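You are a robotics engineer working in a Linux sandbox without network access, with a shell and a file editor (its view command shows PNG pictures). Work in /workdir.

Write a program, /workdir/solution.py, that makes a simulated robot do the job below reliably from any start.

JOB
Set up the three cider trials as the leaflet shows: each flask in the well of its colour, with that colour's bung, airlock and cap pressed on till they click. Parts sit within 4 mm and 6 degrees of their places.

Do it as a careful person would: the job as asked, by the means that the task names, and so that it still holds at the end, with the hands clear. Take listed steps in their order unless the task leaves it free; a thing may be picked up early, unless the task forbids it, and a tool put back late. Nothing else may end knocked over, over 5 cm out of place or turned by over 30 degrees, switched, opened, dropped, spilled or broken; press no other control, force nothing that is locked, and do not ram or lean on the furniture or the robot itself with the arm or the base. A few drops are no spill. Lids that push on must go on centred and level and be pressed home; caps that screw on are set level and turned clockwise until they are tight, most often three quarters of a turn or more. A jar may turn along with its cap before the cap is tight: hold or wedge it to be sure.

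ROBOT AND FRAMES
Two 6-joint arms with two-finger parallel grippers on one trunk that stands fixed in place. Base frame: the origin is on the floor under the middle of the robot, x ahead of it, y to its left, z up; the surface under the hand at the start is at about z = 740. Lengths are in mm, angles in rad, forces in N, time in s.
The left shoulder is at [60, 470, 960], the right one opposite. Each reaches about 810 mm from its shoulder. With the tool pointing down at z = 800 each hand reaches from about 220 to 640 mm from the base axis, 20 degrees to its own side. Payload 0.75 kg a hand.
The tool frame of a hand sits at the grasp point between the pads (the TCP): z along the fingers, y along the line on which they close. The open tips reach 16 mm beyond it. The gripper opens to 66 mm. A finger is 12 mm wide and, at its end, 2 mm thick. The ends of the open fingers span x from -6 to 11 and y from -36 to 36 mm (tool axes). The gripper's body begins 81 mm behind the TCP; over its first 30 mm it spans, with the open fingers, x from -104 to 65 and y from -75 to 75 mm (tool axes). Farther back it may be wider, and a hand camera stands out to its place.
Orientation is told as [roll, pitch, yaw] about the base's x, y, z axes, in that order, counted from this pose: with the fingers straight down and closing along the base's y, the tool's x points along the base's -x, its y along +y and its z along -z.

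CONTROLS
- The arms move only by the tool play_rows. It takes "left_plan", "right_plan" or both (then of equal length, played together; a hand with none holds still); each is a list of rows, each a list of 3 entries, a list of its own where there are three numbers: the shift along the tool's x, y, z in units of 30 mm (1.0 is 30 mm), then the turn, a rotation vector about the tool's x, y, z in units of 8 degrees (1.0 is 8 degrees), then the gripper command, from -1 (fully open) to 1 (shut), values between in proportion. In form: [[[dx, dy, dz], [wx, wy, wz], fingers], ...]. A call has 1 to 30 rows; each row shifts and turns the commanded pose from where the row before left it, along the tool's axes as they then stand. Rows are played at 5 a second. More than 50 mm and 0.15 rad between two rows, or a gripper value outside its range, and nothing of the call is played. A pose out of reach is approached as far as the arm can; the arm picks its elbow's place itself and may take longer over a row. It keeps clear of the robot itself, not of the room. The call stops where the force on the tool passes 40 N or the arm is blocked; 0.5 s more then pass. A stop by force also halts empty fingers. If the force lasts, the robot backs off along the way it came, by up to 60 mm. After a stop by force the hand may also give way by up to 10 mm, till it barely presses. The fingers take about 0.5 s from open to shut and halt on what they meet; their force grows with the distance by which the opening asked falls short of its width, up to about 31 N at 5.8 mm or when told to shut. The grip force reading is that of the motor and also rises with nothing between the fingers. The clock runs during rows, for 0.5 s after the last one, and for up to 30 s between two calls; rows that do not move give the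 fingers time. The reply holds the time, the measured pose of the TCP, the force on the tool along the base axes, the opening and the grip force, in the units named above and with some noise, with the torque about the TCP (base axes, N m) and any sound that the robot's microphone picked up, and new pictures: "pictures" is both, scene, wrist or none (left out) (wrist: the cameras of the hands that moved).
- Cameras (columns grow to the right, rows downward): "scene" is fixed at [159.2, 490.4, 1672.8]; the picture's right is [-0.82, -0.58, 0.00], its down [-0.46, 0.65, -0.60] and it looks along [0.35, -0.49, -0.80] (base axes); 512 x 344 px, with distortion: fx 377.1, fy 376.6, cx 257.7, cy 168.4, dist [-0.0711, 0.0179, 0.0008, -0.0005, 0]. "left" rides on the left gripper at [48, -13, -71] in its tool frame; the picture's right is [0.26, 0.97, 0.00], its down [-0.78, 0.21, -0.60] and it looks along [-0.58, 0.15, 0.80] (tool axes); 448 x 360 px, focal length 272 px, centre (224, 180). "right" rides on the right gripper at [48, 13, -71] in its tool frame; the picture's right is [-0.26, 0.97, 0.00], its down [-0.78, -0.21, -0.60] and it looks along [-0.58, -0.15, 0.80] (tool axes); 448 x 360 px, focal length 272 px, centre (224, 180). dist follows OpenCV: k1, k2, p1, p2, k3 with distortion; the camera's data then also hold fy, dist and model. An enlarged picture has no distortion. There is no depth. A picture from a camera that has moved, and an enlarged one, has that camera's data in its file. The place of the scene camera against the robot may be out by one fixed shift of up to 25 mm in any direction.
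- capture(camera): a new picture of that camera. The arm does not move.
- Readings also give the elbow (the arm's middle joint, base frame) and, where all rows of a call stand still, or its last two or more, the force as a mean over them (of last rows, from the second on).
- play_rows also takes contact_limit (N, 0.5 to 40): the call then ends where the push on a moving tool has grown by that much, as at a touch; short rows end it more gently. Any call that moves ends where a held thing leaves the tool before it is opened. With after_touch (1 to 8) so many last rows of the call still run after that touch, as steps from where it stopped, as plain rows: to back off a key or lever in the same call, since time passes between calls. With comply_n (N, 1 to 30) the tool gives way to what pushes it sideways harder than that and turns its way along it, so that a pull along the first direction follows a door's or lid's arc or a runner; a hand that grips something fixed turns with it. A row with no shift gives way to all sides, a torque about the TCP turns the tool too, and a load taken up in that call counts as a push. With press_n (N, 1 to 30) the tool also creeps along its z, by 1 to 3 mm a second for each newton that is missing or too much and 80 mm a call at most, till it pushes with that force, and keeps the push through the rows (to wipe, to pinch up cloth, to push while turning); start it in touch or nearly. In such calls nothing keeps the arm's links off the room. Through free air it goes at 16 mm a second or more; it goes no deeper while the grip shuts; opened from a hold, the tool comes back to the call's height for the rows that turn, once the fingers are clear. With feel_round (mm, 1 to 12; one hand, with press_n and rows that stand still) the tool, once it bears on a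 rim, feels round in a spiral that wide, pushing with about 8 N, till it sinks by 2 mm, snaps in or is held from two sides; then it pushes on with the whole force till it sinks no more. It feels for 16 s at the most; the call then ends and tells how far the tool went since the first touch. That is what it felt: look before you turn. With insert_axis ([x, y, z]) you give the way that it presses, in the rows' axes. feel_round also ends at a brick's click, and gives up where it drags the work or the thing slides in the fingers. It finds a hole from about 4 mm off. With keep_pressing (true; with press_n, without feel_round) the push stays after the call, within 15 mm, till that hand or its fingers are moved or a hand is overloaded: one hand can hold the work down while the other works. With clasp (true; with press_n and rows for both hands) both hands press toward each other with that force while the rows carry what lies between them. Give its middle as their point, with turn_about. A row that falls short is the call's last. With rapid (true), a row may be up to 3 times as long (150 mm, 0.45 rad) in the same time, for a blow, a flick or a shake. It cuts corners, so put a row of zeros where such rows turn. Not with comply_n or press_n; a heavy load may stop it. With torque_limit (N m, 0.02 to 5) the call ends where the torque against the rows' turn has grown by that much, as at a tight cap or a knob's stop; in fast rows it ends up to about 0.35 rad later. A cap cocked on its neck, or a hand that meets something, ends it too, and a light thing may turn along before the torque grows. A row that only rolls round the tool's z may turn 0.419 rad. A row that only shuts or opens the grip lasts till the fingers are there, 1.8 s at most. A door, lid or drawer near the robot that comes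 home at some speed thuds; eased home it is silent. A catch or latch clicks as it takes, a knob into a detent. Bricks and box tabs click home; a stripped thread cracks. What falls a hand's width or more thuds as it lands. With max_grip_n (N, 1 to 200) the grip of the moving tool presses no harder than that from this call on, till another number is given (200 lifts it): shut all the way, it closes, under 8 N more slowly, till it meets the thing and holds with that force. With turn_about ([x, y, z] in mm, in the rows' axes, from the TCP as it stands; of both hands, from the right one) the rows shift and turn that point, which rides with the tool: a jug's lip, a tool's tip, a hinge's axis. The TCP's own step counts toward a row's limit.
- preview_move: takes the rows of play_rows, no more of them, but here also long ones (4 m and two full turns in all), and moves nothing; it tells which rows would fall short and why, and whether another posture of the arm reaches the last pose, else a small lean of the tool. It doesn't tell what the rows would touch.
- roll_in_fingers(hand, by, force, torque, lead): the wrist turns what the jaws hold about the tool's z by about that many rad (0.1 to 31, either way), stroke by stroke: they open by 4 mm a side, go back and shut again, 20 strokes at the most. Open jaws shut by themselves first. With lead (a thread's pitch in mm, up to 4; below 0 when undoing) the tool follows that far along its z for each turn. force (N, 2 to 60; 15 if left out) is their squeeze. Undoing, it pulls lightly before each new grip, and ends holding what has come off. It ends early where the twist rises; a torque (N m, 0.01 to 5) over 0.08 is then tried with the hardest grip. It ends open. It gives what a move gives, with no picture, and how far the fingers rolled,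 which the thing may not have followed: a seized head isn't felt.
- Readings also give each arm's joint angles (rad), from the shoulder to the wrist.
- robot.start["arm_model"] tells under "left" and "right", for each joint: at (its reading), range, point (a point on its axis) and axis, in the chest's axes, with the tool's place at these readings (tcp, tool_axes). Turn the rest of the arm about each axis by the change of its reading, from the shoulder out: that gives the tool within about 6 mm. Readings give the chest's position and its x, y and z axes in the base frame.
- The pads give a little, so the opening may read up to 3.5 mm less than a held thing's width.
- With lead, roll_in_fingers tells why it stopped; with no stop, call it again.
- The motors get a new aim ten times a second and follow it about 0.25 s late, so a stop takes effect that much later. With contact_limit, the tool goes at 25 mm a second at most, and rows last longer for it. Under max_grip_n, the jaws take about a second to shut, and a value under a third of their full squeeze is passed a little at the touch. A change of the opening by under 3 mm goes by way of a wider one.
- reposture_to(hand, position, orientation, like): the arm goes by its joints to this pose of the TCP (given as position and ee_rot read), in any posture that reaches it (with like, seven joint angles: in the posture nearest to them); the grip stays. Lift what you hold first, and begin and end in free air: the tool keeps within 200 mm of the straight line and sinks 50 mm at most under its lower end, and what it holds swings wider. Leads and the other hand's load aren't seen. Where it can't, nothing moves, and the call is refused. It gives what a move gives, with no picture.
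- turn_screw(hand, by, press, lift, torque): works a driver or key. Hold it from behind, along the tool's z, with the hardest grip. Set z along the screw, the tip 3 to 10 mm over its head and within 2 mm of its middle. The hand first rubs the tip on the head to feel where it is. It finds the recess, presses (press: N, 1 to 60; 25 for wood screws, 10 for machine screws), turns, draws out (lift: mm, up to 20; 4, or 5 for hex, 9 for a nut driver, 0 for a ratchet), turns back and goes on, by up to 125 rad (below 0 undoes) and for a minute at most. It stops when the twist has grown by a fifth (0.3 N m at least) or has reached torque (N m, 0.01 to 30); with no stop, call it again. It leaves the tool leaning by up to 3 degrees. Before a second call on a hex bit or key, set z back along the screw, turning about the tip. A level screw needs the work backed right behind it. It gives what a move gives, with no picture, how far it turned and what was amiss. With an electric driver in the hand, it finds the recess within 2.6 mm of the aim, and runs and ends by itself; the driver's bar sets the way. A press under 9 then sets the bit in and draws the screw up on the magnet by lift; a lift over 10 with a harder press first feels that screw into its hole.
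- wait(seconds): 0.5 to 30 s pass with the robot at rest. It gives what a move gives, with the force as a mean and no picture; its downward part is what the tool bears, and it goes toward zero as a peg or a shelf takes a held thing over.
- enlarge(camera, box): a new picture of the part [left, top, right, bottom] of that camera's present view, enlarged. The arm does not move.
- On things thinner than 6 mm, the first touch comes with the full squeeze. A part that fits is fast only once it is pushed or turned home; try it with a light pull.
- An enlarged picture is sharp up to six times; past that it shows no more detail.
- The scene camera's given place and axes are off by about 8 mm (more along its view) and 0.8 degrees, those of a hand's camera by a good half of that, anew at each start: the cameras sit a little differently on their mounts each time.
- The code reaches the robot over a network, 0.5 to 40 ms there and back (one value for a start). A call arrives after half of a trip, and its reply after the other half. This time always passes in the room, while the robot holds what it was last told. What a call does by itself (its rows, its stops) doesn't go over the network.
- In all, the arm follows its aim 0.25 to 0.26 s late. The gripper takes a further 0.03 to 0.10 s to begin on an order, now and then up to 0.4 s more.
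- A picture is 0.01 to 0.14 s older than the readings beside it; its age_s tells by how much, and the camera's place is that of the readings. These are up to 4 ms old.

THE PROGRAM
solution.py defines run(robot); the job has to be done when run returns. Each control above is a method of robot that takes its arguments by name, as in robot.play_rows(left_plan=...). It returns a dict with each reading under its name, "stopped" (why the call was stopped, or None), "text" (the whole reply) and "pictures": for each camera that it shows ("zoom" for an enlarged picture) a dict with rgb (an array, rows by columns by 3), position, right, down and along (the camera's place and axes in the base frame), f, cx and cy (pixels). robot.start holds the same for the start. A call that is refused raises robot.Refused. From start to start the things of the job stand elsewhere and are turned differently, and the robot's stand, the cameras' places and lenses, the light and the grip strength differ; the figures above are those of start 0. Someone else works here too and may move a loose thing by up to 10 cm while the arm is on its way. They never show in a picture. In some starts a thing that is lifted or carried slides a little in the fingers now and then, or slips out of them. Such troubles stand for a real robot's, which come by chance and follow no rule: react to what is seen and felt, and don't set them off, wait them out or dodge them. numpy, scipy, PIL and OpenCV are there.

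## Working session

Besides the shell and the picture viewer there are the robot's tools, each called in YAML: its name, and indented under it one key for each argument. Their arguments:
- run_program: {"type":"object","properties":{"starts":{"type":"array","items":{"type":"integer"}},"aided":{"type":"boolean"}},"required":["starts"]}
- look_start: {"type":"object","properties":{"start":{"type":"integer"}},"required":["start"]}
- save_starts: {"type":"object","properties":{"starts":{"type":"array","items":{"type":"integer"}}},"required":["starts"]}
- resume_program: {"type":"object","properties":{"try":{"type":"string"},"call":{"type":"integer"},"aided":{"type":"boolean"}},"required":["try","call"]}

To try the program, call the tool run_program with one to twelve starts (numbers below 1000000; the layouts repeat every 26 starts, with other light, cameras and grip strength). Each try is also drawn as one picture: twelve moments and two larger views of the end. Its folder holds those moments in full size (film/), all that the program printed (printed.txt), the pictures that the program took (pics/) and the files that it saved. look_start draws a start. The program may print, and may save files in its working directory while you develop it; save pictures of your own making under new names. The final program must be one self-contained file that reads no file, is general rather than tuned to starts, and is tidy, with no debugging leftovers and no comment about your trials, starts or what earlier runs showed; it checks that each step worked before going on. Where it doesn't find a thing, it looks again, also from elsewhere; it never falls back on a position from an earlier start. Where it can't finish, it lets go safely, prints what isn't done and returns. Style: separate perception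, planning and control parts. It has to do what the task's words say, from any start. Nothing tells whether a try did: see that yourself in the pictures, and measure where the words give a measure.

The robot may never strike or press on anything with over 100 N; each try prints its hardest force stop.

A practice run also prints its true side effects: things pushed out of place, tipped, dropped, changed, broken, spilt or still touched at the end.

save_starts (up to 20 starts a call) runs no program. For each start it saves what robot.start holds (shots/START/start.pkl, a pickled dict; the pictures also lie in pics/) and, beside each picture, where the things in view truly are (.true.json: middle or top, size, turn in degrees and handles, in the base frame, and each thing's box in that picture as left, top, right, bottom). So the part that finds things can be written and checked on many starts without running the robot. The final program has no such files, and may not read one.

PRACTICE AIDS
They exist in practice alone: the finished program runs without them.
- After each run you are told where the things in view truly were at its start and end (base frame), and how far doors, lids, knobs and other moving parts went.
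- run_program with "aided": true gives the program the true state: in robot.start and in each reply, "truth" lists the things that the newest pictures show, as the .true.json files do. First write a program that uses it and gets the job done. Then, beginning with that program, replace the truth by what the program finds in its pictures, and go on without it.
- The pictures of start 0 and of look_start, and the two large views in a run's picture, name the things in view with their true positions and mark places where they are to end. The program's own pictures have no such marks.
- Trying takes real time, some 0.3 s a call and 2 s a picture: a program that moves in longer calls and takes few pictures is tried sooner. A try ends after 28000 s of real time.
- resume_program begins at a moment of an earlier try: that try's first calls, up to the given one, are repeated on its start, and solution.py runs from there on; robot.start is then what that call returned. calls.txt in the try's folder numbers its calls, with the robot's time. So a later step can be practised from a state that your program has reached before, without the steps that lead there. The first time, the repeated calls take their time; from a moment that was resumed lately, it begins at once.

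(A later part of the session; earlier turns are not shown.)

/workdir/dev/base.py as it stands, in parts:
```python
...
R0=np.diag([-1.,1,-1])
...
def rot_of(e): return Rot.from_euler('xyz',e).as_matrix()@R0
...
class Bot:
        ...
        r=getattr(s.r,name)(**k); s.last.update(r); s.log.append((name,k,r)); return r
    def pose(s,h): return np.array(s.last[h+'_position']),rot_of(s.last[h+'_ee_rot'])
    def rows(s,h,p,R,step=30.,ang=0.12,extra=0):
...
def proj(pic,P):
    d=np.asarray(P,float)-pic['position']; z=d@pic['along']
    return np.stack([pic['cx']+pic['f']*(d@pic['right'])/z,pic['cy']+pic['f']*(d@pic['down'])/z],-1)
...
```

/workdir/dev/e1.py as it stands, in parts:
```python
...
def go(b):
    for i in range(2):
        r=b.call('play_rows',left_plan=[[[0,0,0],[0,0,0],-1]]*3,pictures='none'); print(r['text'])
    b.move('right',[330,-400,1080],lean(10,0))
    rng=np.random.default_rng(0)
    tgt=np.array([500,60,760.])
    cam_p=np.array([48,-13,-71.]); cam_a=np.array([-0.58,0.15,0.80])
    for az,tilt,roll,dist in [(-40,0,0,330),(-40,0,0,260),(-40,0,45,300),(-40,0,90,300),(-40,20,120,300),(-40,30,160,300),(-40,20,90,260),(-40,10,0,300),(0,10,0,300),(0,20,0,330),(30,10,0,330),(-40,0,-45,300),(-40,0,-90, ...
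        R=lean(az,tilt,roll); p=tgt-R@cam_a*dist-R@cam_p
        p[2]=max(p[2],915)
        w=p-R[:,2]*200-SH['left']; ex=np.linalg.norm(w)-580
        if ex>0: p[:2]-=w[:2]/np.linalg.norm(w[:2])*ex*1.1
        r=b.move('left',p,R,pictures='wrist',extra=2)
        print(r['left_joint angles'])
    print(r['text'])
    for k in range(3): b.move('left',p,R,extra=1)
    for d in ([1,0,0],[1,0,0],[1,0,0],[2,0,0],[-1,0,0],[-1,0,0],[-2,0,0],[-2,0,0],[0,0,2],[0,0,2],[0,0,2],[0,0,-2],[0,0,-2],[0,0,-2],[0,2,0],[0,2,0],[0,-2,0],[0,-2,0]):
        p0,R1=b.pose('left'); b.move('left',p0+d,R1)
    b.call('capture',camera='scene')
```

View /workdir/dev/a.png

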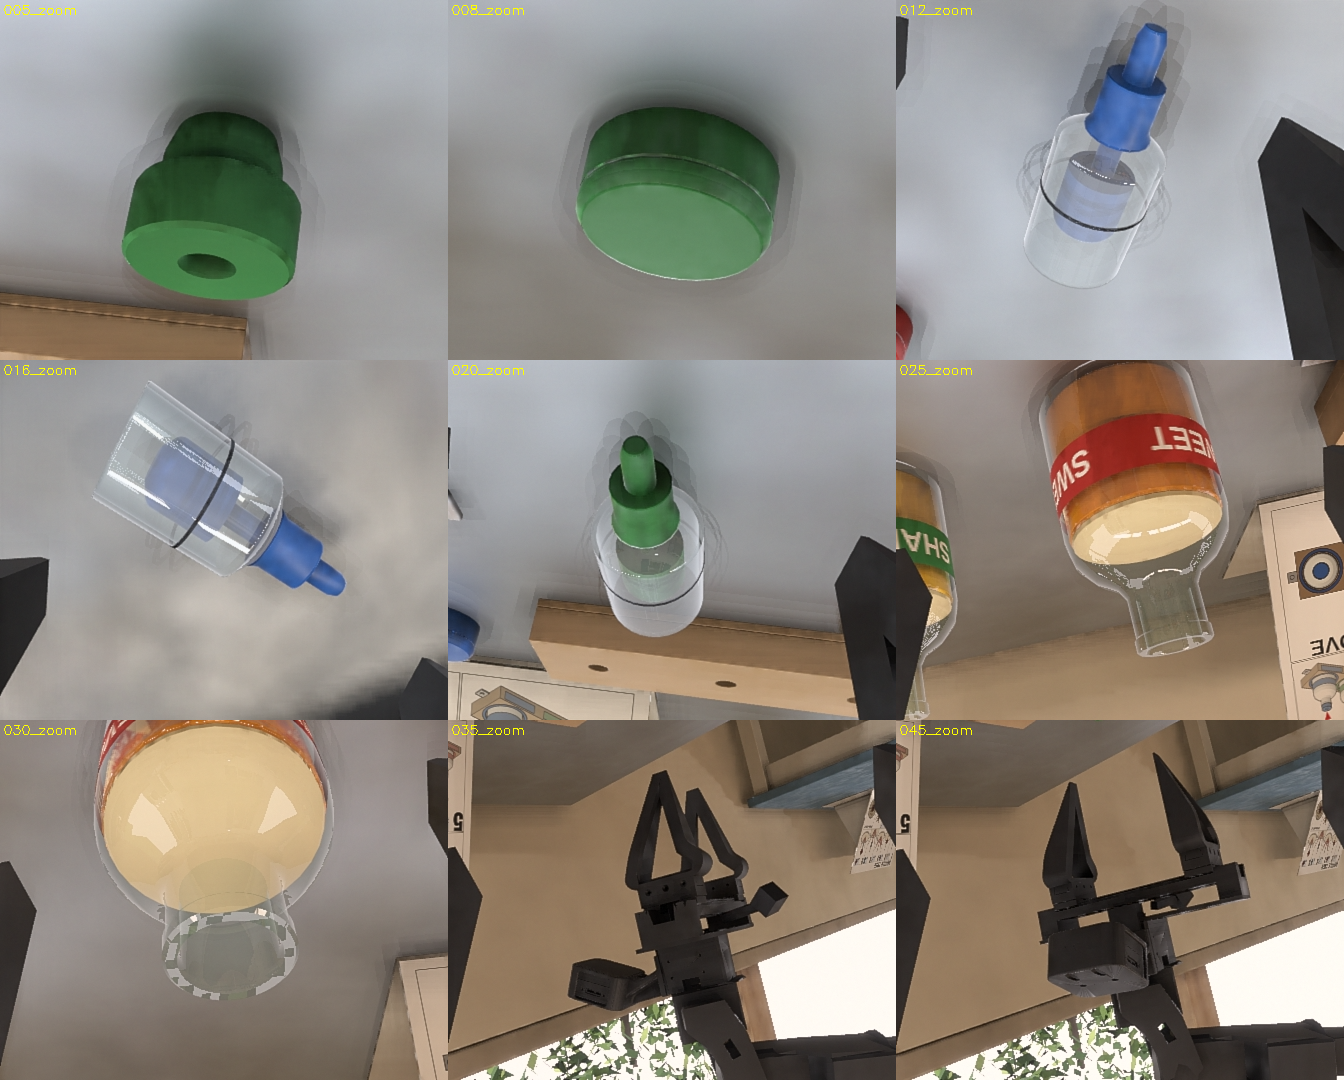

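```bash
cd /workdir; cat > dev/fitshape.py <<'EOF'
import pickle, numpy as np, cv2, sys
from scipy.optimize import least_squares
sys.path.insert(0,'dev'); from base import *
log=pickle.load(open('runs/006_start0/log.pkl','rb'))
Z=[r['pictures']['zoom'] for n,k,r in log if n=='enlarge']
def mask(rgb,c):
    h=cv2.cvtColor(cv2.GaussianBlur(rgb,(0,0),0.8).astype(np.float32)/255,cv2.COLOR_RGB2HSV)
    H,S,V=h[...,0],h[...,1],h[...,2]
    m={'g':(H>90)&(H<160)&(S>0.26),'b':(H>200)&(H<240)&(S>0.45),'r':((H<14)|(H>345))&(S>0.5)}[c]
    return m.astype(np.uint8)
def hulls(pic,secs,o,ax):
    ax=ax/np.linalg.norm(ax); e1=np.cross(ax,[0.3,0.5,0.81]); e1/=np.linalg.norm(e1); e2=np.cross(ax,e1)
    a=np.linspace(0,2*np.pi,90,endpoint=False); c=np.outer(np.cos(a),e1)+np.outer(np.sin(a),e2)
    return [cv2.convexHull(proj(pic,np.vstack([o+r*c+z*ax for r,z in s])).astype(np.float32)) for s in secs]
def sd(hs,pts): return np.array([max(cv2.pointPolygonTest(h,(float(x),float(y)),True) for h in hs) for x,y in pts])
def cont(m):
    cs,_=cv2.findContours(m,cv2.RETR_EXTERNAL,cv2.CHAIN_APPROX_NONE); return max(cs,key=cv2.contourArea)[::4,0]+0.5
def draw(pic,secs,o,ax):
    im=cv2.resize(pic['rgb'][:,:,::-1],None,fx=1.5,fy=1.5)
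    for s in secs:
        for ring in s:
            for h in hulls(pic,[[ring]],o,ax): cv2.polylines(im,[(h*1.5*8).astype(np.int32)],True,(255,0,255),1,cv2.LINE_AA,3)
    return im
if __name__=='__main__':
  out=[]
  def bung(x): return [[(x[0],0),(x[1],x[2]),(x[1],x[3])],[(17,x[3]),(17,x[4]-1),(16,x[4])]]
  def cap(x): return [[(19.5,0),(19.5,x[0]-1),(18.5,x[0])]]
  for pic,fn,x0,o0 in [(Z[0],bung,[10,12.5,5,14,29],[520,319,740]),(Z[1],cap,[16],[608,412,740])]:
    pts=cont(mask(pic['rgb'],'g'))
    def res(v): return np.r_[sd(hulls(pic,fn(v[5:]),v[:3],np.array([v[3],v[4],1])),pts)-0.5,(v[5:]-x0)*0.1,v[3:5]*30]
    s=least_squares(res,np.r_[o0,0,0,x0].astype(float),diff_step=None,x_scale=np.r_[1,1,1,.03,.03,np.ones(len(x0))],jac=lambda v:np.stack([(res(v+d)-res(v-d))/2/d.sum() for d in np.diag(np.r_[.05,.05,.05,.002,.002,np.ones(len(x0))*.05])],1),loss='soft_l1')
    v=s.x; print(np.round(v,2),np.std(s.fun)); out.append(draw(pic,fn(v[5:])+([[(5.5,v[-1])]] if fn is bung else []),v[:3],np.array([v[3],v[4],1])))
  cv2.imwrite('dev/a.png',np.hstack(out))
EOF
python3 dev/fitshape.py
```

```text
[ 5.2306e+02  3.1742e+02  7.4285e+02 -5.0000e-02 -0.0000e+00  1.0590e+01
  1.2370e+01  6.3000e+00  1.5100e+01  2.9470e+01] 0.388377690469423
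[ 6.1252e+02  4.1337e+02  7.4235e+02 -3.0000e-02 -2.0000e-02  1.5490e+01] 2.026370384777628
```

View /workdir/dev/a.png

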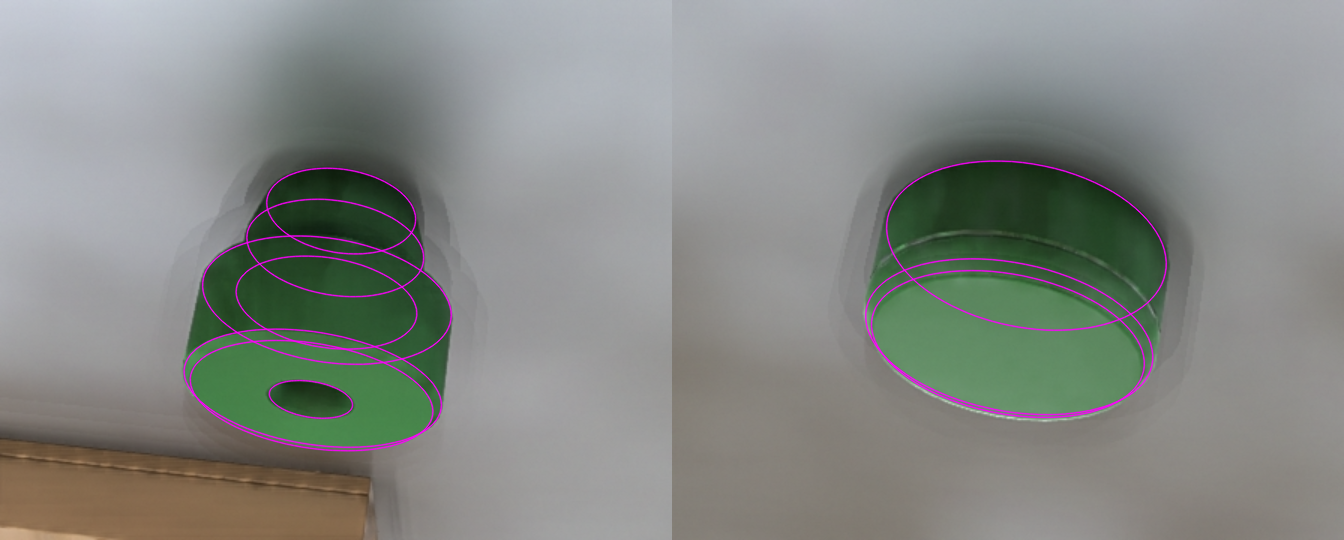

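```bash
cd /workdir; cat > dev/fitshape2.py <<'EOF'
import sys; sys.path.insert(0,'dev')
from fitshape import *
np.set_printoptions(suppress=True,precision=2)
# airlock: z from stem tip
def col(x): return [[(x[0],0),(x[1],x[2]),(x[1],x[3])],[(x[4],x[3]),(x[4],x[5])]]
def cup(x): return [[(x[4],x[5]),(16,x[6]),(16,76)]]
x0=np.array([3.5,4.8,4,13,9,28,33.])
pics=[Z[2],Z[3],Z[4]]; cols='bbg'
man=[np.array([(1064,122),(1045,180),(1025,245),(1050,277),(1085,289),(1122,275),(1146,220),(1166,168)])-[896,0],
     np.array([(151,380),(220,430),(272,472),(93,497),(160,540),(222,576),(118,436)])-[0,360],
     np.array([(594,540),(600,585),(615,620),(655,636),(695,612),(703,575),(703,535)])-[448,360]]
pts=[cont(mask(p['rgb'],c)) for p,c in zip(pics,cols)]
def init(c,yaw):
    best=None
    for y in (yaw,yaw+180,yaw+90,yaw-90):
        ax=np.array([np.cos(np.radians(y)),np.sin(np.radians(y)),0]); yield np.r_[np.array(c)-38*ax,np.radians(y),0]
def ax(v): return np.array([np.cos(v[3])*np.cos(v[4]),np.sin(v[3])*np.cos(v[4]),np.sin(v[4])])
def r1(i,v,x): return np.r_[sd(hulls(pics[i],col(x),v[:3],ax(v)),pts[i])-0.5,3*sd(hulls(pics[i],cup(x),v[:3],ax(v)),man[i]+0.5),v[4]*20]
def solve(res,v0,st): return least_squares(res,v0,x_scale=st,jac=lambda v:np.stack([(res(v+d)-res(v-d))/2/d.sum() for d in np.diag(st)],1),loss='soft_l1',max_nfev=60)
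st=np.array([.05,.05,.05,.002,.002]); V=[]
for i,(c,y) in enumerate([([313,217,756],124),([313,217,756],124),([531,203,756],92)]):
    ss=[solve(lambda v:r1(i,v,x0),v0,st) for v0 in init(c,y)]; s=min(ss,key=lambda s:s.cost); V.append(s.x); print([round(s.cost) for s in ss],s.x,np.degrees(s.x[3:]))
s=solve(lambda v:np.concatenate([r1(i,v[5*i:5*i+5],v[15:]) for i in range(3)]+[(v[15:]-x0)*.1]),np.r_[np.concatenate(V),x0],np.r_[st,st,st,np.ones(7)*.05])
v=s.x; print(v[15:]); out=[]
for i in range(3):
    w=v[5*i:5*i+5]; print(w[:3]+38*ax(w),np.degrees(w[3:])); out.append(draw(pics[i],col(v[15:])+cup(v[15:])+[[(16.2,50)]],w[:3],ax(w))[:,60:600])
cv2.imwrite('dev/a.png',np.hstack(out))
EOF
python3 dev/fitshape2.py
```

```text
[271, 440, 333, 271] [282.31 191.75 748.65   0.59   0.01] [33.52  0.72]
[245, 245, 304, 245] [281.79 191.06 753.24   0.56  -0.09] [32.37 -5.24]
[407, 137, 407, 137] [497.45 194.02 751.44   6.3    0.06] [360.97   3.16]
[ 3.16  3.63  4.28 13.87  7.62 30.22 35.41]
[311.57 209.97 753.29] [33.47 -1.26]
[314.22 210.75 754.59] [31.88  3.44]
[521.8  196.16 760.18] [359.38  -1.99]
```

View /workdir/dev/a.png

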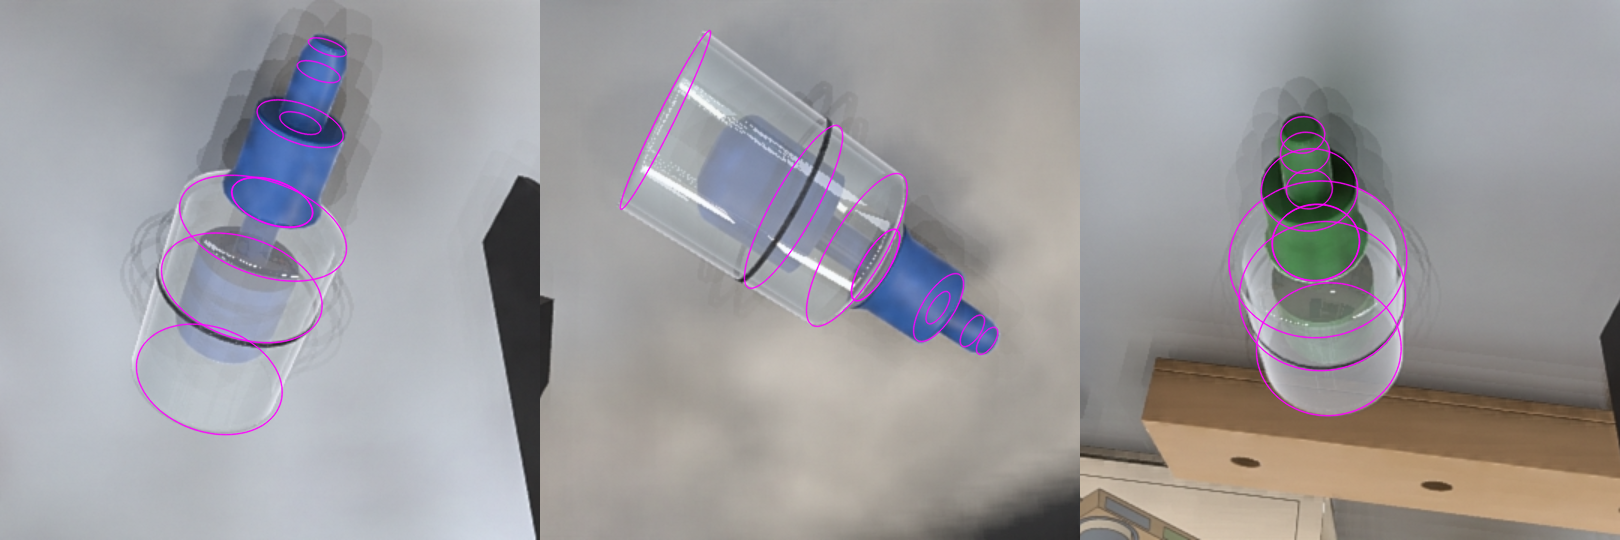

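```bash
cd /workdir; cat > dev/colstat.py <<'EOF'
import pickle, numpy as np, cv2, json
np.set_printoptions(suppress=True,precision=2,linewidth=200)
for s in range(26):
  d=pickle.load(open(f'shots/{s}/start.pkl','rb')); line=f'{s:2d} '
  for c in ['left','right']:
    rgb=d['pictures'][c]['rgb']; h=cv2.cvtColor(cv2.GaussianBlur(rgb,(0,0),0.8).astype(np.float32)/255,cv2.COLOR_RGB2HSV)
    H,S,V=h[...,0],h[...,1],h[...,2]
    got={}
    for t in json.load(open(f'shots/{s}/pics/000_{c}.true.json'))['things']:
        if 'box' in t and t['name'].split()[1] in('cap','bung'):
            l,tp,r,b=t['box']; w=(r-l)//4; hh=(b-tp)//4; p=h[tp+hh:b-hh,l+w:r-w].reshape(-1,3)
            if len(p) and np.median(p[:,1])>0.25: got[t['name'][0]]=np.median(np.c_[(p[:,0]+60)%360-60,p[:,1:]],0)
    m=(H>190)&(H<260)&(V>0.3); 
    line+=f"| {c[0]} "+' '.join(f"{k}:{got[k][0]:4.0f},{got[k][1]:.2f},{got[k][2]:.2f}" if k in got else ' '*16 for k in 'rgb')+f" tabS {np.percentile(S[m],93) if m.sum()>8000 else 0:.2f} fingV {np.median(V[130:200,5:40]):.2f}"
  print(line)
EOF
python3 dev/colstat.py;  python3 - <<'EOF'
import pickle, numpy as np, cv2
ims=[cv2.resize(pickle.load(open(f'/workdir/shots/{s}/start.pkl','rb'))['pictures']['left' if s%3 else 'right']['rgb'][:,:,::-1],None,fx=.6,fy=.6,interpolation=cv2.INTER_AREA) for s in range(1,25)]
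cv2.imwrite('/workdir/dev/a.png',np.vstack([np.hstack(ims[i*6:i*6+6]) for i in range(4)]))
EOF
```

```text
 0 | l r:   2,0.61,0.84 g: 121,0.42,0.54 b: 220,0.56,0.59 tabS 0.06 fingV 0.20| r                                   b: 218,0.60,0.61 tabS 0.00 fingV 0.62
 1 | l r:   5,0.81,0.59 g: 105,0.49,0.51 b: 219,0.49,0.59 tabS 0.00 fingV 0.17| r                                                    tabS 0.47 fingV 0.64
 2 | l r:   4,0.70,0.64 g: 115,0.47,0.43 b: 221,0.54,0.27 tabS 0.00 fingV 0.18| r                                   b: 219,0.62,0.52 tabS 0.00 fingV 0.49
 3 | l r:   3,0.62,1.00 g: 117,0.45,0.43 b: 219,0.61,0.83 tabS 0.00 fingV 0.28| r                                   b: 218,0.61,0.74 tabS 0.00 fingV 0.70
 4 | l r:   4,0.72,0.76                  b: 217,0.62,0.59 tabS 0.00 fingV 0.15| r                                                    tabS 0.00 fingV 0.45
 5 | l r:   5,0.74,0.80 g: 117,0.48,0.42 b: 218,0.58,0.60 tabS 0.00 fingV 0.18| r                  g: 112,0.48,0.49                  tabS 0.00 fingV 0.61
 6 | l r:   3,0.64,0.69 g: 124,0.46,0.49 b: 219,0.60,0.51 tabS 0.05 fingV 0.19| r r:   4,0.73,0.68                  b: 218,0.61,0.61 tabS 0.00 fingV 0.73
 7 | l r:   5,0.74,0.73 g: 101,0.51,0.42 b: 217,0.56,0.50 tabS 0.00 fingV 0.16| r                                   b: 217,0.57,0.58 tabS 0.00 fingV 0.63
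 8 | l r:   5,0.71,0.78 g: 120,0.45,0.55 b: 218,0.60,0.64 tabS 0.00 fingV 0.15| r                                                    tabS 0.00 fingV 0.67
 9 | l r:   4,0.65,0.74 g: 116,0.41,0.58 b: 221,0.58,0.51 tabS 0.00 fingV 0.23| r                  g: 108,0.44,0.60 b: 221,0.52,0.51 tabS 0.00 fingV 0.84
10 | l r:   2,0.59,1.00                  b: 219,0.61,0.71 tabS 0.00 fingV 0.29| r                                                    tabS 0.00 fingV 0.53
11 | l r:   5,0.73,0.68 g: 125,0.47,0.59                  tabS 0.06 fingV 0.18| r                                   b: 217,0.62,0.80 tabS 0.58 fingV 0.64
12 | l                                                    tabS 0.00 fingV 0.28| r                                   b: 216,0.57,0.80 tabS 0.00 fingV 0.73
13 | l r:   0,0.54,0.88 g: 130,0.40,0.64 b: 218,0.59,0.82 tabS 0.11 fingV 0.18| r                  g: 130,0.37,0.65 b: 218,0.64,0.76 tabS 0.11 fingV 0.65
14 | l r:   2,0.69,0.77 g: 131,0.50,0.46 b: 220,0.64,0.68 tabS 0.13 fingV 0.16| r                  g: 127,0.48,0.65 b: 219,0.67,0.80 tabS 0.07 fingV 0.59
15 | l r:   3,0.71,0.88 g: 114,0.45,0.56 b: 219,0.59,0.70 tabS 0.00 fingV 0.26| r                                   b: 219,0.58,0.64 tabS 0.00 fingV 0.64
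16 | l r:   4,0.62,1.00 g: 115,0.34,0.51 b: 217,0.56,0.82 tabS 0.00 fingV 0.25| r r:   2,0.63,0.76 g: 122,0.45,0.55 b: 219,0.64,0.49 tabS 0.15 fingV 0.58
17 | l r:   5,0.73,0.86                  b: 218,0.57,0.66 tabS 0.00 fingV 0.21| r                                                    tabS 0.00 fingV 0.65
18 | l                  g: 116,0.48,0.48 b: 217,0.59,0.45 tabS 0.00 fingV 0.18| r                                                    tabS 0.00 fingV 0.71
19 | l r:   6,0.70,0.64 g: 115,0.42,0.65 b: 216,0.56,0.63 tabS 0.00 fingV 0.25| r r:   5,0.66,0.78                  b: 216,0.59,0.62 tabS 0.00 fingV 0.69
20 | l r:   3,0.64,0.70                  b: 219,0.57,0.61 tabS 0.00 fingV 0.16| r                  g: 115,0.40,0.52 b: 219,0.52,0.33 tabS 0.00 fingV 0.68
21 | l r:   5,0.71,0.66 g: 110,0.49,0.39 b: 217,0.62,0.47 tabS 0.00 fingV 0.15| r r:   5,0.76,0.75                  b: 218,0.53,0.47 tabS 0.00 fingV 0.60
22 | l r:   5,0.68,0.64 g: 119,0.46,0.70 b: 217,0.60,0.86 tabS 0.00 fingV 0.18| r                  g: 117,0.45,0.58 b: 220,0.63,0.77 tabS 0.00 fingV 0.54
23 | l r:   3,0.69,0.88 g: 116,0.39,0.57 b: 217,0.57,0.73 tabS 0.00 fingV 0.20| r r:   5,0.73,0.86                  b: 217,0.59,0.62 tabS 0.26 fingV 0.56
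24 | l r:   6,0.73,1.00 g: 111,0.47,0.66 b: 217,0.57,0.77 tabS 0.00 fingV 0.26| r r:   5,0.74,0.76                                   tabS 0.00 fingV 0.45
25 | l r:   4,0.74,0.82 g: 115,0.43,0.56 b: 217,0.58,0.68 tabS 0.00 fingV 0.19| r                                   b: 218,0.59,0.47 tabS 0.00 fingV 0.45
```

View /workdir/dev/a.png

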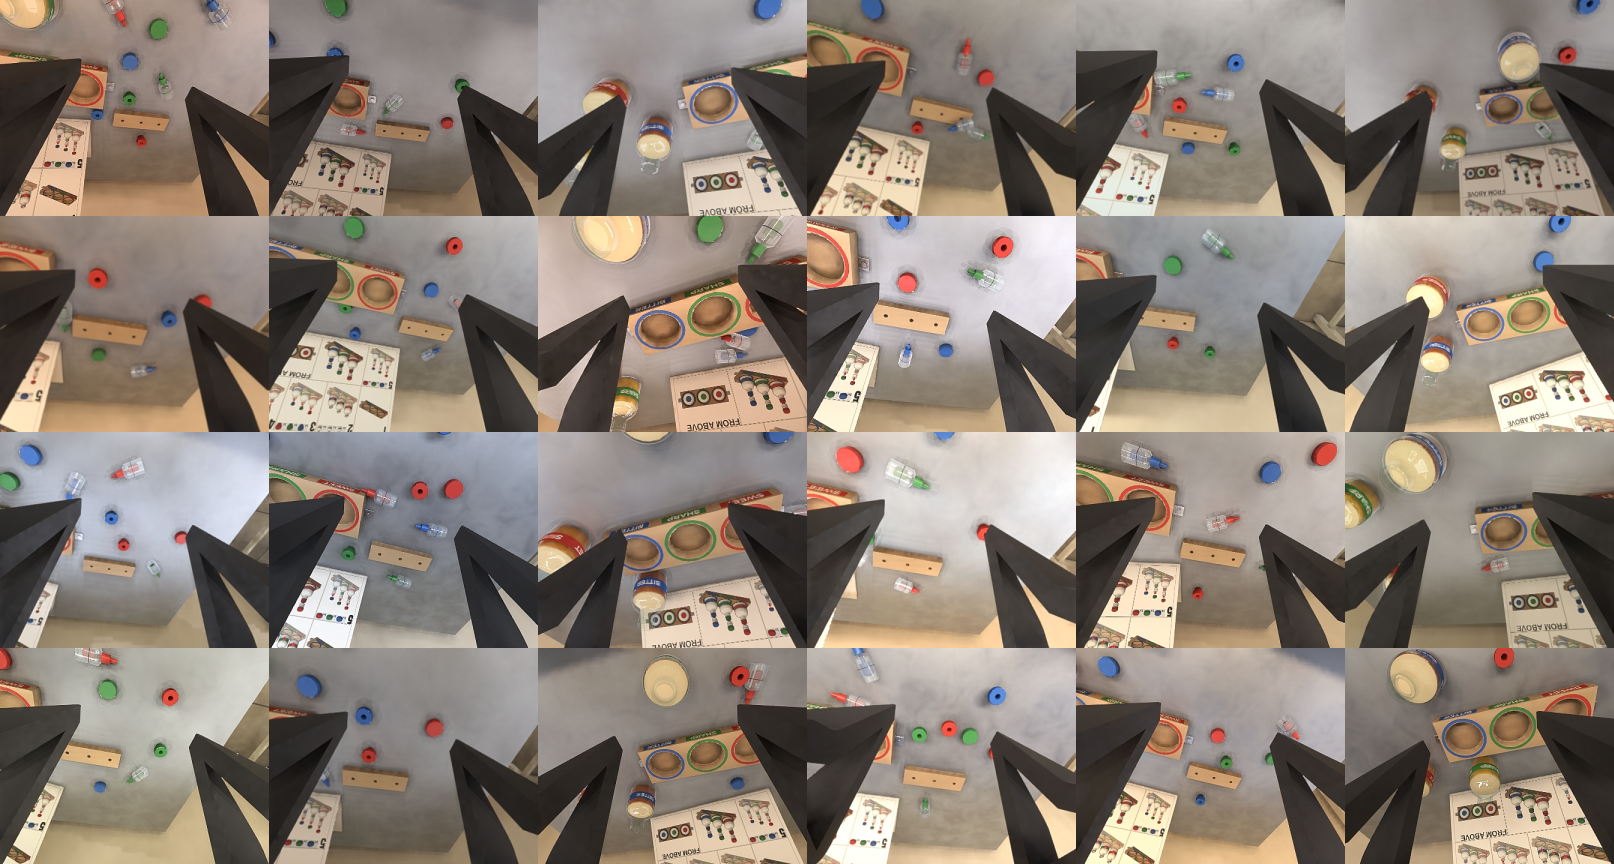

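```bash
cd /workdir; cat > dev/vis0.py <<'EOF'
import numpy as np, cv2
from scipy.spatial.transform import Rotation as Rot
from scipy import ndimage
class V:
    def __init__(s,pic):
        s.rgb=pic['rgb']; s.f=pic['f']; s.c=np.array([pic['cx'],pic['cy']])
        u,_,vt=np.linalg.svd(np.stack([pic['right'],pic['down'],pic['along']],1)); s.R0=u@vt; s.p0=np.array(pic['position'],float)
        s.R=s.R0.copy(); s.p=s.p0.copy()
        a=cv2.GaussianBlur(s.rgb.astype(np.float32)/255,(0,0),0.6); h=cv2.cvtColor(a,cv2.COLOR_RGB2HSV); H,S,Vv=h[...,0],h[...,1],h[...,2]
        r,g,b=a[...,0],a[...,1],a[...,2]
        s.mask={'red':((H<15)|(H>340))&(S>0.42)&(Vv>.12),'green':(H>75)&(H<165)&(S>0.22)&(Vv>.12),'blue':(H>200)&(H<245)&(S>0.33)&(Vv>.15)}
        s.score={'red':r-2*g+b,'green':2*g-r-b,'blue':b-(r+g)/2}
        s.dark=cv2.dilate(cv2.morphologyEx(((Vv<0.33)&(S<0.2)).astype(np.uint8),cv2.MORPH_OPEN,np.ones((5,5))),np.ones((5,5)))>0
    def proj(s,P,R=None,p=None):
        d=(P-(s.p if p is None else p))@(s.R if R is None else R); return s.c+s.f*d[...,:2]/np.maximum(d[...,2:],1)
def samp(im,uv,order=1): return ndimage.map_coordinates(im.astype(np.float32),[uv[...,1]-.5,uv[...,0]-.5],order=order,mode='nearest')
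def edges(v,col,uv,n,rng):
    t=np.arange(-rng-2,rng+2.01,0.5); P=uv[:,None]+n[:,None]*t[None,:,None]
    m=samp(v.mask[col],P)>0.5; sc=samp(v.score[col],P)
    tr=m[:,:-1]&~m[:,1:]; tr[:,:4]=False; tr[:,-4:]=False
    cost=np.where(tr,np.abs(t[:-1]+.25),1e9); k=cost.argmin(1); ok=cost.min(1)<1e8; k=np.clip(k,4,len(t)-6)
    idx=k[:,None]+np.arange(-4,5); g=np.maximum(np.take_along_axis(sc[:,:-1]-sc[:,1:],idx,1),0)**2
    off=(g*(t[idx]+.25)).sum(1)/(g.sum(1)+1e-9); e=uv+n*off[:,None]
    H,W=v.dark.shape; ok&=(e[:,0]>3)&(e[:,1]>3)&(e[:,0]<W-3)&(e[:,1]<H-3)&(samp(v.dark,e,0)<.5)
    return e,ok
def basis(ax):
    e1=np.cross(ax,[0.3,0.5,0.81]); e1/=np.linalg.norm(e1); return e1,np.cross(ax,e1)
def outline(v,secs,o,ax,N=36):
    e1,e2=basis(ax); a=np.linspace(0,2*np.pi,N,endpoint=False); c=np.outer(np.cos(a),e1)+np.outer(np.sin(a),e2)
    Xs=[];Ns=[];Hs=[]
    for s in secs:
        X=np.vstack([r*c+z*ax for r,z in s]); uv=v.proj(o+X); h=cv2.convexHull(uv.astype(np.float32),returnPoints=False)[:,0]
        A=uv[h];B=np.roll(A,-1,0); d=B-A; L=np.linalg.norm(d,axis=1)+1e-9; n=np.c_[d[:,1],-d[:,0]]/L[:,None]
        n*=np.sign((n*(A-A.mean(0))).sum()); cum=np.r_[0,np.cumsum(L)]; q=np.linspace(0,cum[-1],int(np.clip(cum[-1]/3,12,60)),endpoint=False)
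        i=np.searchsorted(cum,q,'right')-1; w=((q-cum[i])/L[i])[:,None]
        Xs.append(X[h][i]*(1-w)+np.roll(X[h],-1,0)[i]*w); Ns.append(n[i]); Hs.append((A,n))
    for k in range(len(secs)):
        uv=v.proj(o+Xs[k]); keep=np.ones(len(uv),bool)
        for j,(A,n) in enumerate(Hs):
            if j!=k: keep&=(uv@n.T-(A*n).sum(1)).max(1)>1
        Xs[k]=Xs[k][keep]; Ns[k]=Ns[k][keep]
    return np.vstack(Xs),np.vstack(Ns)
BUNG=[[(10.5,0),(12.4,6),(12.4,15)],[(17,15),(17,28),(16,29)]]
CAP=[[(19.5,0),(19.5,14.5),(18.5,16)]]
AIR=[[(3,0),(3.8,4),(3.8,14)],[(7.8,14),(7.8,30)]]
EOF
cat > dev/ba0.py <<'EOF'
import sys,pickle,json; sys.path.insert(0,'dev')
from vis0 import *
from scipy.optimize import least_squares
np.set_printoptions(suppress=True,precision=2,linewidth=200)
log=pickle.load(open('runs/005_start0/log.pkl','rb'))
T={t['name']:t for t in json.load(open('shots/0/pics/000_scene.true.json'))['things']}
views=[(V(r['pictures']['left']),r) for n,k,r in log if 'left' in r.get('pictures',{})]
UP=np.array([0,0,1.])
parts=[(n.split()[0],BUNG if 'bung' in n else CAP,np.r_[t['centre'][:2],740.]) for n,t in T.items() if n.split()[1] in('bung','cap')]
# rack guess from one view
v=views[2][0]; cs=[]
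for c in('red','green'):
    n,lab,st,ce=cv2.connectedComponentsWithStats(v.mask[c].astype(np.uint8)); i=1+np.argmax(st[1:,2]*st[1:,3])
    yy,xx=np.nonzero(lab==i); d=np.c_[(np.c_[xx,yy]+.5-v.c)/v.f,np.ones(len(xx))]@v.R.T; P=v.p+d*((770-v.p[2])/d[:,2:])
    A=np.c_[2*P[:,:2],np.ones(len(P))]; x=np.linalg.lstsq(A,(P[:,:2]**2).sum(1),rcond=None)[0]; print(c,x[:2],np.sqrt(x[2]+x[:2]@x[:2])); cs.append(x[:2])
d=cs[0]-cs[1]; rack=np.r_[cs[1],np.arctan2(d[1],d[0]),770,np.linalg.norm(d),41,46.]
ang=np.linspace(0,2*np.pi,48,endpoint=False); C=np.c_[np.cos(ang),np.sin(ang),0*ang]
def ring(rk,k,j): return np.r_[rk[:2]+k*rk[4]*np.array([np.cos(rk[2]),np.sin(rk[2])]),rk[3]]+rk[5+j]*C
def pose(v,x): return Rot.from_rotvec(x[3:]/300).as_matrix()@v.R0, v.p0+x[:3]
X=np.zeros((len(views),6))
def measure(v,rng):
    out=[]
    for col,secs,o in parts:
        if (o-v.p)@v.R[:,2]<50: continue
        Xo,n=outline(v,secs,o,UP); e,ok=edges(v,col,v.proj(o+Xo),n,rng)
        if ok.mean()>.4: out.append((o+Xo[ok],n[ok],e[ok]))
    for col,k in(('red',1),('green',0),('blue',-1)):
        for j in(0,1):
            uv=v.proj(ring(rack,k,j)); d=np.roll(uv,-1,0)-np.roll(uv,1,0); n=np.c_[d[:,1],-d[:,0]]; n/=np.linalg.norm(n,axis=1)[:,None]; n*=np.sign((n*(uv-uv.mean(0))).sum())*(2*j-1)
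            e,ok=edges(v,col,uv,n,rng); out.append(((k,j,ok),n[ok],e[ok]))
    return out
def res1(v,x,ms,rk):
    R,p=pose(v,x); return np.concatenate([((v.proj(ring(rk,*P[:2])[P[2]] if isinstance(P,tuple) else P,R,p)-e)*n).sum(1) for P,n,e in ms]+[x*0.03])
for it,rng in enumerate((16,12,8,5,3,3,2,2)):
    M=[measure(v,rng) for v,_ in views]
    sizes=[len(res1(v,x,m,rack)) for (v,_),x,m in zip(views,X,M)]
    from scipy.sparse import lil_matrix
    sp=lil_matrix((sum(sizes),7+6*len(views))); sp[:,:7]=1; o=0
    for i,n in enumerate(sizes): sp[o:o+n,7+6*i:13+6*i]=1; o+=n
    free=np.array([1,1,1,it>2,it>2,it>3,it>3])
    s=least_squares(lambda z:np.concatenate([res1(v,z[7+6*i:13+6*i],M[i],rack+z[:7]*free*[1,1,.01,1,1,1,1]) for i,(v,_) in enumerate(views)]),np.r_[np.zeros(7),X.ravel()],jac_sparsity=sp,loss='cauchy',f_scale=rng/3,max_nfev=25)
    rack=rack+s.x[:7]*free*[1,1,.01,1,1,1,1]; X=s.x[7:].reshape(-1,6)
    for (v,_),x in zip(views,X): v.R,v.p=pose(v,x)
    print(rng,rack,np.median(np.abs(s.fun)))
out=[]
for (v,r),x,m in zip(views,X,M):
    rr=res1(v,x,m,rack); tcp=np.array(r['left_position']); t2=v.p+v.R@v.R0.T@(tcp-v.p0)
    print(np.array(r['left_joint angles'])[[0,1,3,4,5,6]],'cam',x[:3],'rot',np.degrees(x[3:]/300),'tcp',t2-tcp,len(rr),round(np.median(np.abs(rr)),2))
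    out.append((r,v.R0,v.p0,v.R,v.p,len(rr)))
pickle.dump(out,open('dev/poses5.pkl','wb'))
EOF
time python3 dev/ba0.py
```

```text
red [546.46  46.43] 49.38678603633434
green [544.97 -67.83] 49.963217594925275
16 [541.29 -52.05   1.56 770.   114.27  41.    46.  ] 2.4922697949141686
12 [542.53 -50.63   1.57 770.   114.27  41.    46.  ] 1.5023042941175464
8 [542.64 -50.16   1.57 770.   114.27  41.    46.  ] 1.3259017001635618
5 [541.08 -45.05   1.57 775.12 108.77  41.    46.  ] 0.9442597955444669
3 [542.96 -48.17   1.57 773.32 108.87  43.45  49.6 ] 0.40558462335021883
3 [543.65 -49.12   1.57 772.69 109.11  44.13  50.31] 0.3125830068654068
2 [543.82 -49.41   1.57 772.56 109.28  44.22  50.4 ] 0.2760959605604671
2 [543.94 -49.55   1.57 772.54 109.36  44.25  50.43] 0.26631628802207885
[0.88 0.17 1.42 0.   1.57 0.88] cam [ 1.96  4.58 -0.15] rot [1.05 0.09 1.36] tcp [1.5  7.02 0.04] 174 0.4
[0.85 0.38 1.4  0.   1.37 0.15] cam [5.36 2.78 0.39] rot [0.93 0.93 1.48] tcp [ 4.72  5.11 -0.66] 372 0.18
[0.81 0.55 1.25 0.   1.33 0.11] cam [5.17 2.09 2.57] rot [1.15 1.22 1.53] tcp [4.2  4.73 1.2 ] 380 0.23
[ 0.63  0.54  1.27  0.    1.36 -0.85] cam [ 3.41  0.06 -5.83] rot [0.37 1.23 1.48] tcp [ 3.05  0.95 -6.48] 324 0.34
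[ 0.53  0.77  0.79  0.    1.57 -1.74] cam [-0.53  0.46  1.31] rot [1.41 1.3  1.79] tcp [-0.72  1.59  0.64] 305 0.31
[ 0.52  0.64  1.12  0.07  1.06 -2.3 ] cam [-3.54  1.04 -2.15] rot [0.89 1.2  1.72] tcp [-3.71  1.46 -2.35] 250 0.34
[ 0.61  0.57  1.16  0.05  0.89 -2.89] cam [-3.59 -0.71 -4.06] rot [1.19 0.68 1.33] tcp [-4.05  0.59 -4.31] 333 0.26
[ 0.55  0.45  1.46  0.07  0.89 -1.77] cam [-1.95 -0.18 -1.59] rot [0.9  1.46 1.39] tcp [-2.1   0.73 -2.44] 305 0.34
[ 0.85  0.28  1.69 -0.04  0.99  0.18] cam [4.71 2.58 1.71] rot [0.86 1.28 1.32] tcp [3.98 4.78 0.07] 328 0.24
[ 1.06  0.57  1.21 -0.16  1.27  1.09] cam [6.59 4.05 2.65] rot [0.74 0.61 1.72] tcp [5.54 6.65 2.17] 273 0.25
[ 1.21  0.51  1.4  -0.35  1.14  1.33] cam [6.46 4.36 2.61] rot [0.43 0.09 1.76] tcp [5.94 6.88 2.61] 255 0.32
[ 1.1   0.75  0.84 -0.17  1.55  1.63] cam [ 7.81  7.66 -2.59] rot [ 0.73 -0.17  1.7 ] tcp [ 6.78  9.81 -1.94] 208 0.48
[0.96 0.78 0.81 0.   1.55 1.06] cam [4.86 3.75 0.52] rot [1.01 0.29 1.77] tcp [3.93 6.46 0.61] 258 0.23
[0.95 0.78 0.82 0.   1.55 1.79] cam [1.5  5.62 2.14] rot [ 0.98 -0.15  1.35] tcp [0.61 7.35 2.98] 176 0.59
[ 0.87  0.76  0.82 -0.04  1.33  2.45] cam [ 2.55  4.77 -1.28] rot [1.18 0.47 1.6 ] tcp [ 0.87  6.39 -0.52] 263 0.43
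[ 0.76  0.65  1.05 -0.03  0.92  2.95] cam [ 0.53  0.85 -4.53] rot [1.35 0.95 1.68] tcp [-1.05  2.72 -4.32] 389 0.2
[ 1.03  0.69  0.81 -0.1   1.37  1.93] cam [ 5.3   5.84 -2.84] rot [1.   0.29 1.63] tcp [ 3.98  8.13 -2.44] 337 0.2
[ 0.55  0.2   1.85  0.22  0.91 -0.8 ] cam [ 1.87  1.36 -0.89] rot [0.48 1.75 0.82] tcp [ 0.96  2.31 -2.38] 314 0.3
[ 0.94 -0.04  2.2  -0.21  0.57  0.39] cam [ 3.52  3.07 -1.15] rot [0.63 0.86 1.24] tcp [ 3.66  4.98 -2.54] 251 0.38
[0.81 0.74 0.79 0.03 1.87 0.12] cam [4.92 0.63 1.58] rot [1.48 0.6  1.75] tcp [4.29 3.65 1.08] 411 0.17
[0.84 0.4  1.4  0.01 1.36 0.13] cam [5.59 3.29 1.17] rot [0.91 1.05 1.43] tcp [4.77 5.54 0.04] 361 0.17
real	0m13.920s
user	0m13.794s
sys	0m0.263s
```

```bash
cd /workdir; cat > dev/kin0.py <<'EOF'
import sys,pickle; sys.path.insert(0,'dev')
from base import *
np.set_printoptions(suppress=True,precision=2,linewidth=200)
J6=[0,1,3,4,5,6]
def fk(m,q):
    R=np.eye(3);t=np.zeros(3);ax=[];pt=[]
    for j,qj in zip(J6,q):
        a=np.array(m['axis'][j]);a/=np.linalg.norm(a);p=np.array(m['point'][j]); ax.append(R@a); pt.append(R@p+t+[0,0,960])
        Rj=Rot.from_rotvec(a*(qj-m['at'][j])).as_matrix(); t=R@(p-Rj@p)+t; R=R@Rj
    return R@np.array(m['tcp'])+t+[0,0,960], R@np.array(m['tool_axes']).T, np.array(ax),np.array(pt)
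if __name__=='__main__':
  D=pickle.load(open('dev/poses5.pkl','rb')); m=D[0][0]['arm_model']['left']
  A=[];y=[];W=[]
  for r,R0_,p0,R,p,n in D:
    q=np.array(r['left_joint angles'])[J6]; tp,tR,ax,pt=fk(m,q); Rr=rot_of(r['left_ee_rot'])
    print('fk-read',tp-r['left_position'],np.degrees(Rot.from_matrix(tR@Rr.T).as_rotvec()),'cam in tool',Rr.T@(p0-r['left_position']),Rr.T@R0_[:,2]*100)
    J=np.vstack([np.cross(ax,p0-pt).T,ax.T*300])
    M=np.zeros((6,6)); M[:3,:3]=Rr; M[3:,3:]=Rr
    # gravity torque
    g=np.array([0,0,-1.]); masses=[(1,(pt[1]+pt[2])/2,.8),(2,(pt[2]+pt[4])/2,.7),(5,tp-tR[:,2]*120,.8)]
    tau=np.array([sum(mm*np.cross(c-pt[j],g)@ax[j] for k,c,mm in masses if k>=j)*9.81/1000 for j in range(6)])
    A.append(np.c_[J/300,M,(J*tau)[:,[1,2,3,4]]/300]); y.append(np.r_[p-p0,Rot.from_matrix(R@R0_.T).as_rotvec()*300])
  A=np.vstack(A);y=np.concatenate(y)
  for cols in (12,16):
    pr=np.r_[np.ones(6)/8,np.ones(3)/4,np.ones(3)/2.5,np.ones(4)/5][:cols]
    x=np.linalg.lstsq(np.vstack([A[:,:cols],np.diag(pr)]),np.r_[y,np.zeros(cols)],rcond=None)[0]; res=(y-A[:,:cols]@x).reshape(-1,6)
    print(np.degrees(x[:6]/300),x[6:9],np.degrees(x[9:12]/300),np.degrees(x[12:]/300),'rms',res.std(0))
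EOF
python3 dev/kin0.py
```

```text
fk-read [-0.07  0.16  0.32] [-0.1  -0.06  0.11] cam in tool [ 48.89 -12.27 -70.52] [-57.65  15.27  80.27]
fk-read [ 0.11 -0.22  0.43] [-0.08 -0.01  0.01] cam in tool [ 48.92 -13.08 -70.86] [-57.71  15.32  80.22]
fk-read [ 0.03 -0.14 -0.24] [-0.01  0.01  0.07] cam in tool [ 48.52 -13.14 -70.47] [-57.72  15.37  80.2 ]
fk-read [-0.15 -0.06 -0.41] [ 0.11  0.03 -0.05] cam in tool [ 48.28 -13.46 -70.7 ] [-57.59  15.29  80.31]
fk-read [-0.14 -0.36  0.18] [ 0.02 -0.07 -0.02] cam in tool [ 47.45 -13.48 -70.42] [-57.57  15.26  80.33]
fk-read [-0.42 -0.01 -0.04] [ 0.01 -0.02 -0.02] cam in tool [ 47.37 -13.2  -70.74] [-57.59  15.24  80.32]
fk-read [0.22 0.09 1.09] [-0.07 -0.13 -0.01] cam in tool [ 46.99 -12.68 -70.94] [-57.67  15.17  80.27]
fk-read [ 0.24 -0.33  0.18] [ 0.02 -0.08 -0.04] cam in tool [ 47.31 -13.17 -70.68] [-57.62  15.28  80.29]
fk-read [-0.04  0.18 -0.09] [-0.01  0.03  0.01] cam in tool [ 49.11 -12.94 -70.68] [-57.73  15.24  80.22]
fk-read [-0.5   0.17  0.57] [-0.06  0.05  0.03] cam in tool [ 48.8  -12.3  -70.66] [-57.72  15.27  80.22]
fk-read [-0.25 -0.42  0.16] [-0.02  0.02 -0.09] cam in tool [ 48.93 -12.54 -70.86] [-57.73  15.2   80.23]
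fk-read [0.4  0.06 0.56] [-0.1  -0.07  0.07] cam in tool [ 48.61 -12.23 -70.85] [-57.7   15.26  80.24]
fk-read [ 0.4   0.04 -0.31] [ 0.01 -0.02 -0.07] cam in tool [ 48.98 -12.58 -70.59] [-57.8   15.23  80.17]
fk-read [-0.75  0.21  0.14] [ 0.08  0.02 -0.07] cam in tool [ 48.52 -11.76 -70.28] [-57.75  15.25  80.2 ]
fk-read [ 0.6   0.28 -0.07] [-0.05 -0.   -0.  ] cam in tool [ 47.71 -11.84 -70.73] [-57.66  15.19  80.28]
fk-read [ 0.02  0.36 -0.74] [ 0.06  0.09 -0.01] cam in tool [ 47.36 -12.31 -71.12] [-57.64  15.27  80.28]
fk-read [ 0.22 -0.36  0.81] [-0.09 -0.06  0.12] cam in tool [ 48.83 -12.28 -70.93] [-57.79  15.28  80.17]
fk-read [-0.48 -0.18 -0.34] [ 0.03 -0.03 -0.13] cam in tool [ 48.71 -13.31 -70.62] [-57.75  15.36  80.18]
fk-read [-0.12 -0.13  0.01] [-0.05  0.01  0.03] cam in tool [ 49.08 -13.08 -70.93] [-57.76  15.31  80.18]
fk-read [-0.09  0.16 -0.47] [ 0.07  0.05 -0.09] cam in tool [ 48.9  -13.01 -70.5 ] [-57.69  15.31  80.23]
fk-read [ 0.13 -0.09  0.74] [-0.04 -0.03 -0.01] cam in tool [ 48.72 -13.08 -70.48] [-57.64  15.33  80.26]
[-0.26  0.25 -0.51 -0.43  1.59  1.21] [-2.79  2.51  0.83] [ 0.44  0.   -0.1 ] [] rms [1.45 1.34 2.15 1.2  1.14 0.72]
[-0.26  0.49  0.47 -0.42  1.57  1.2 ] [-2.88  2.55  0.61] [ 0.43 -0.04 -0.11] [-0.03 -0.3   0.14  0.23] rms [1.45 1.32 2.09 1.22 1.17 0.73]
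```

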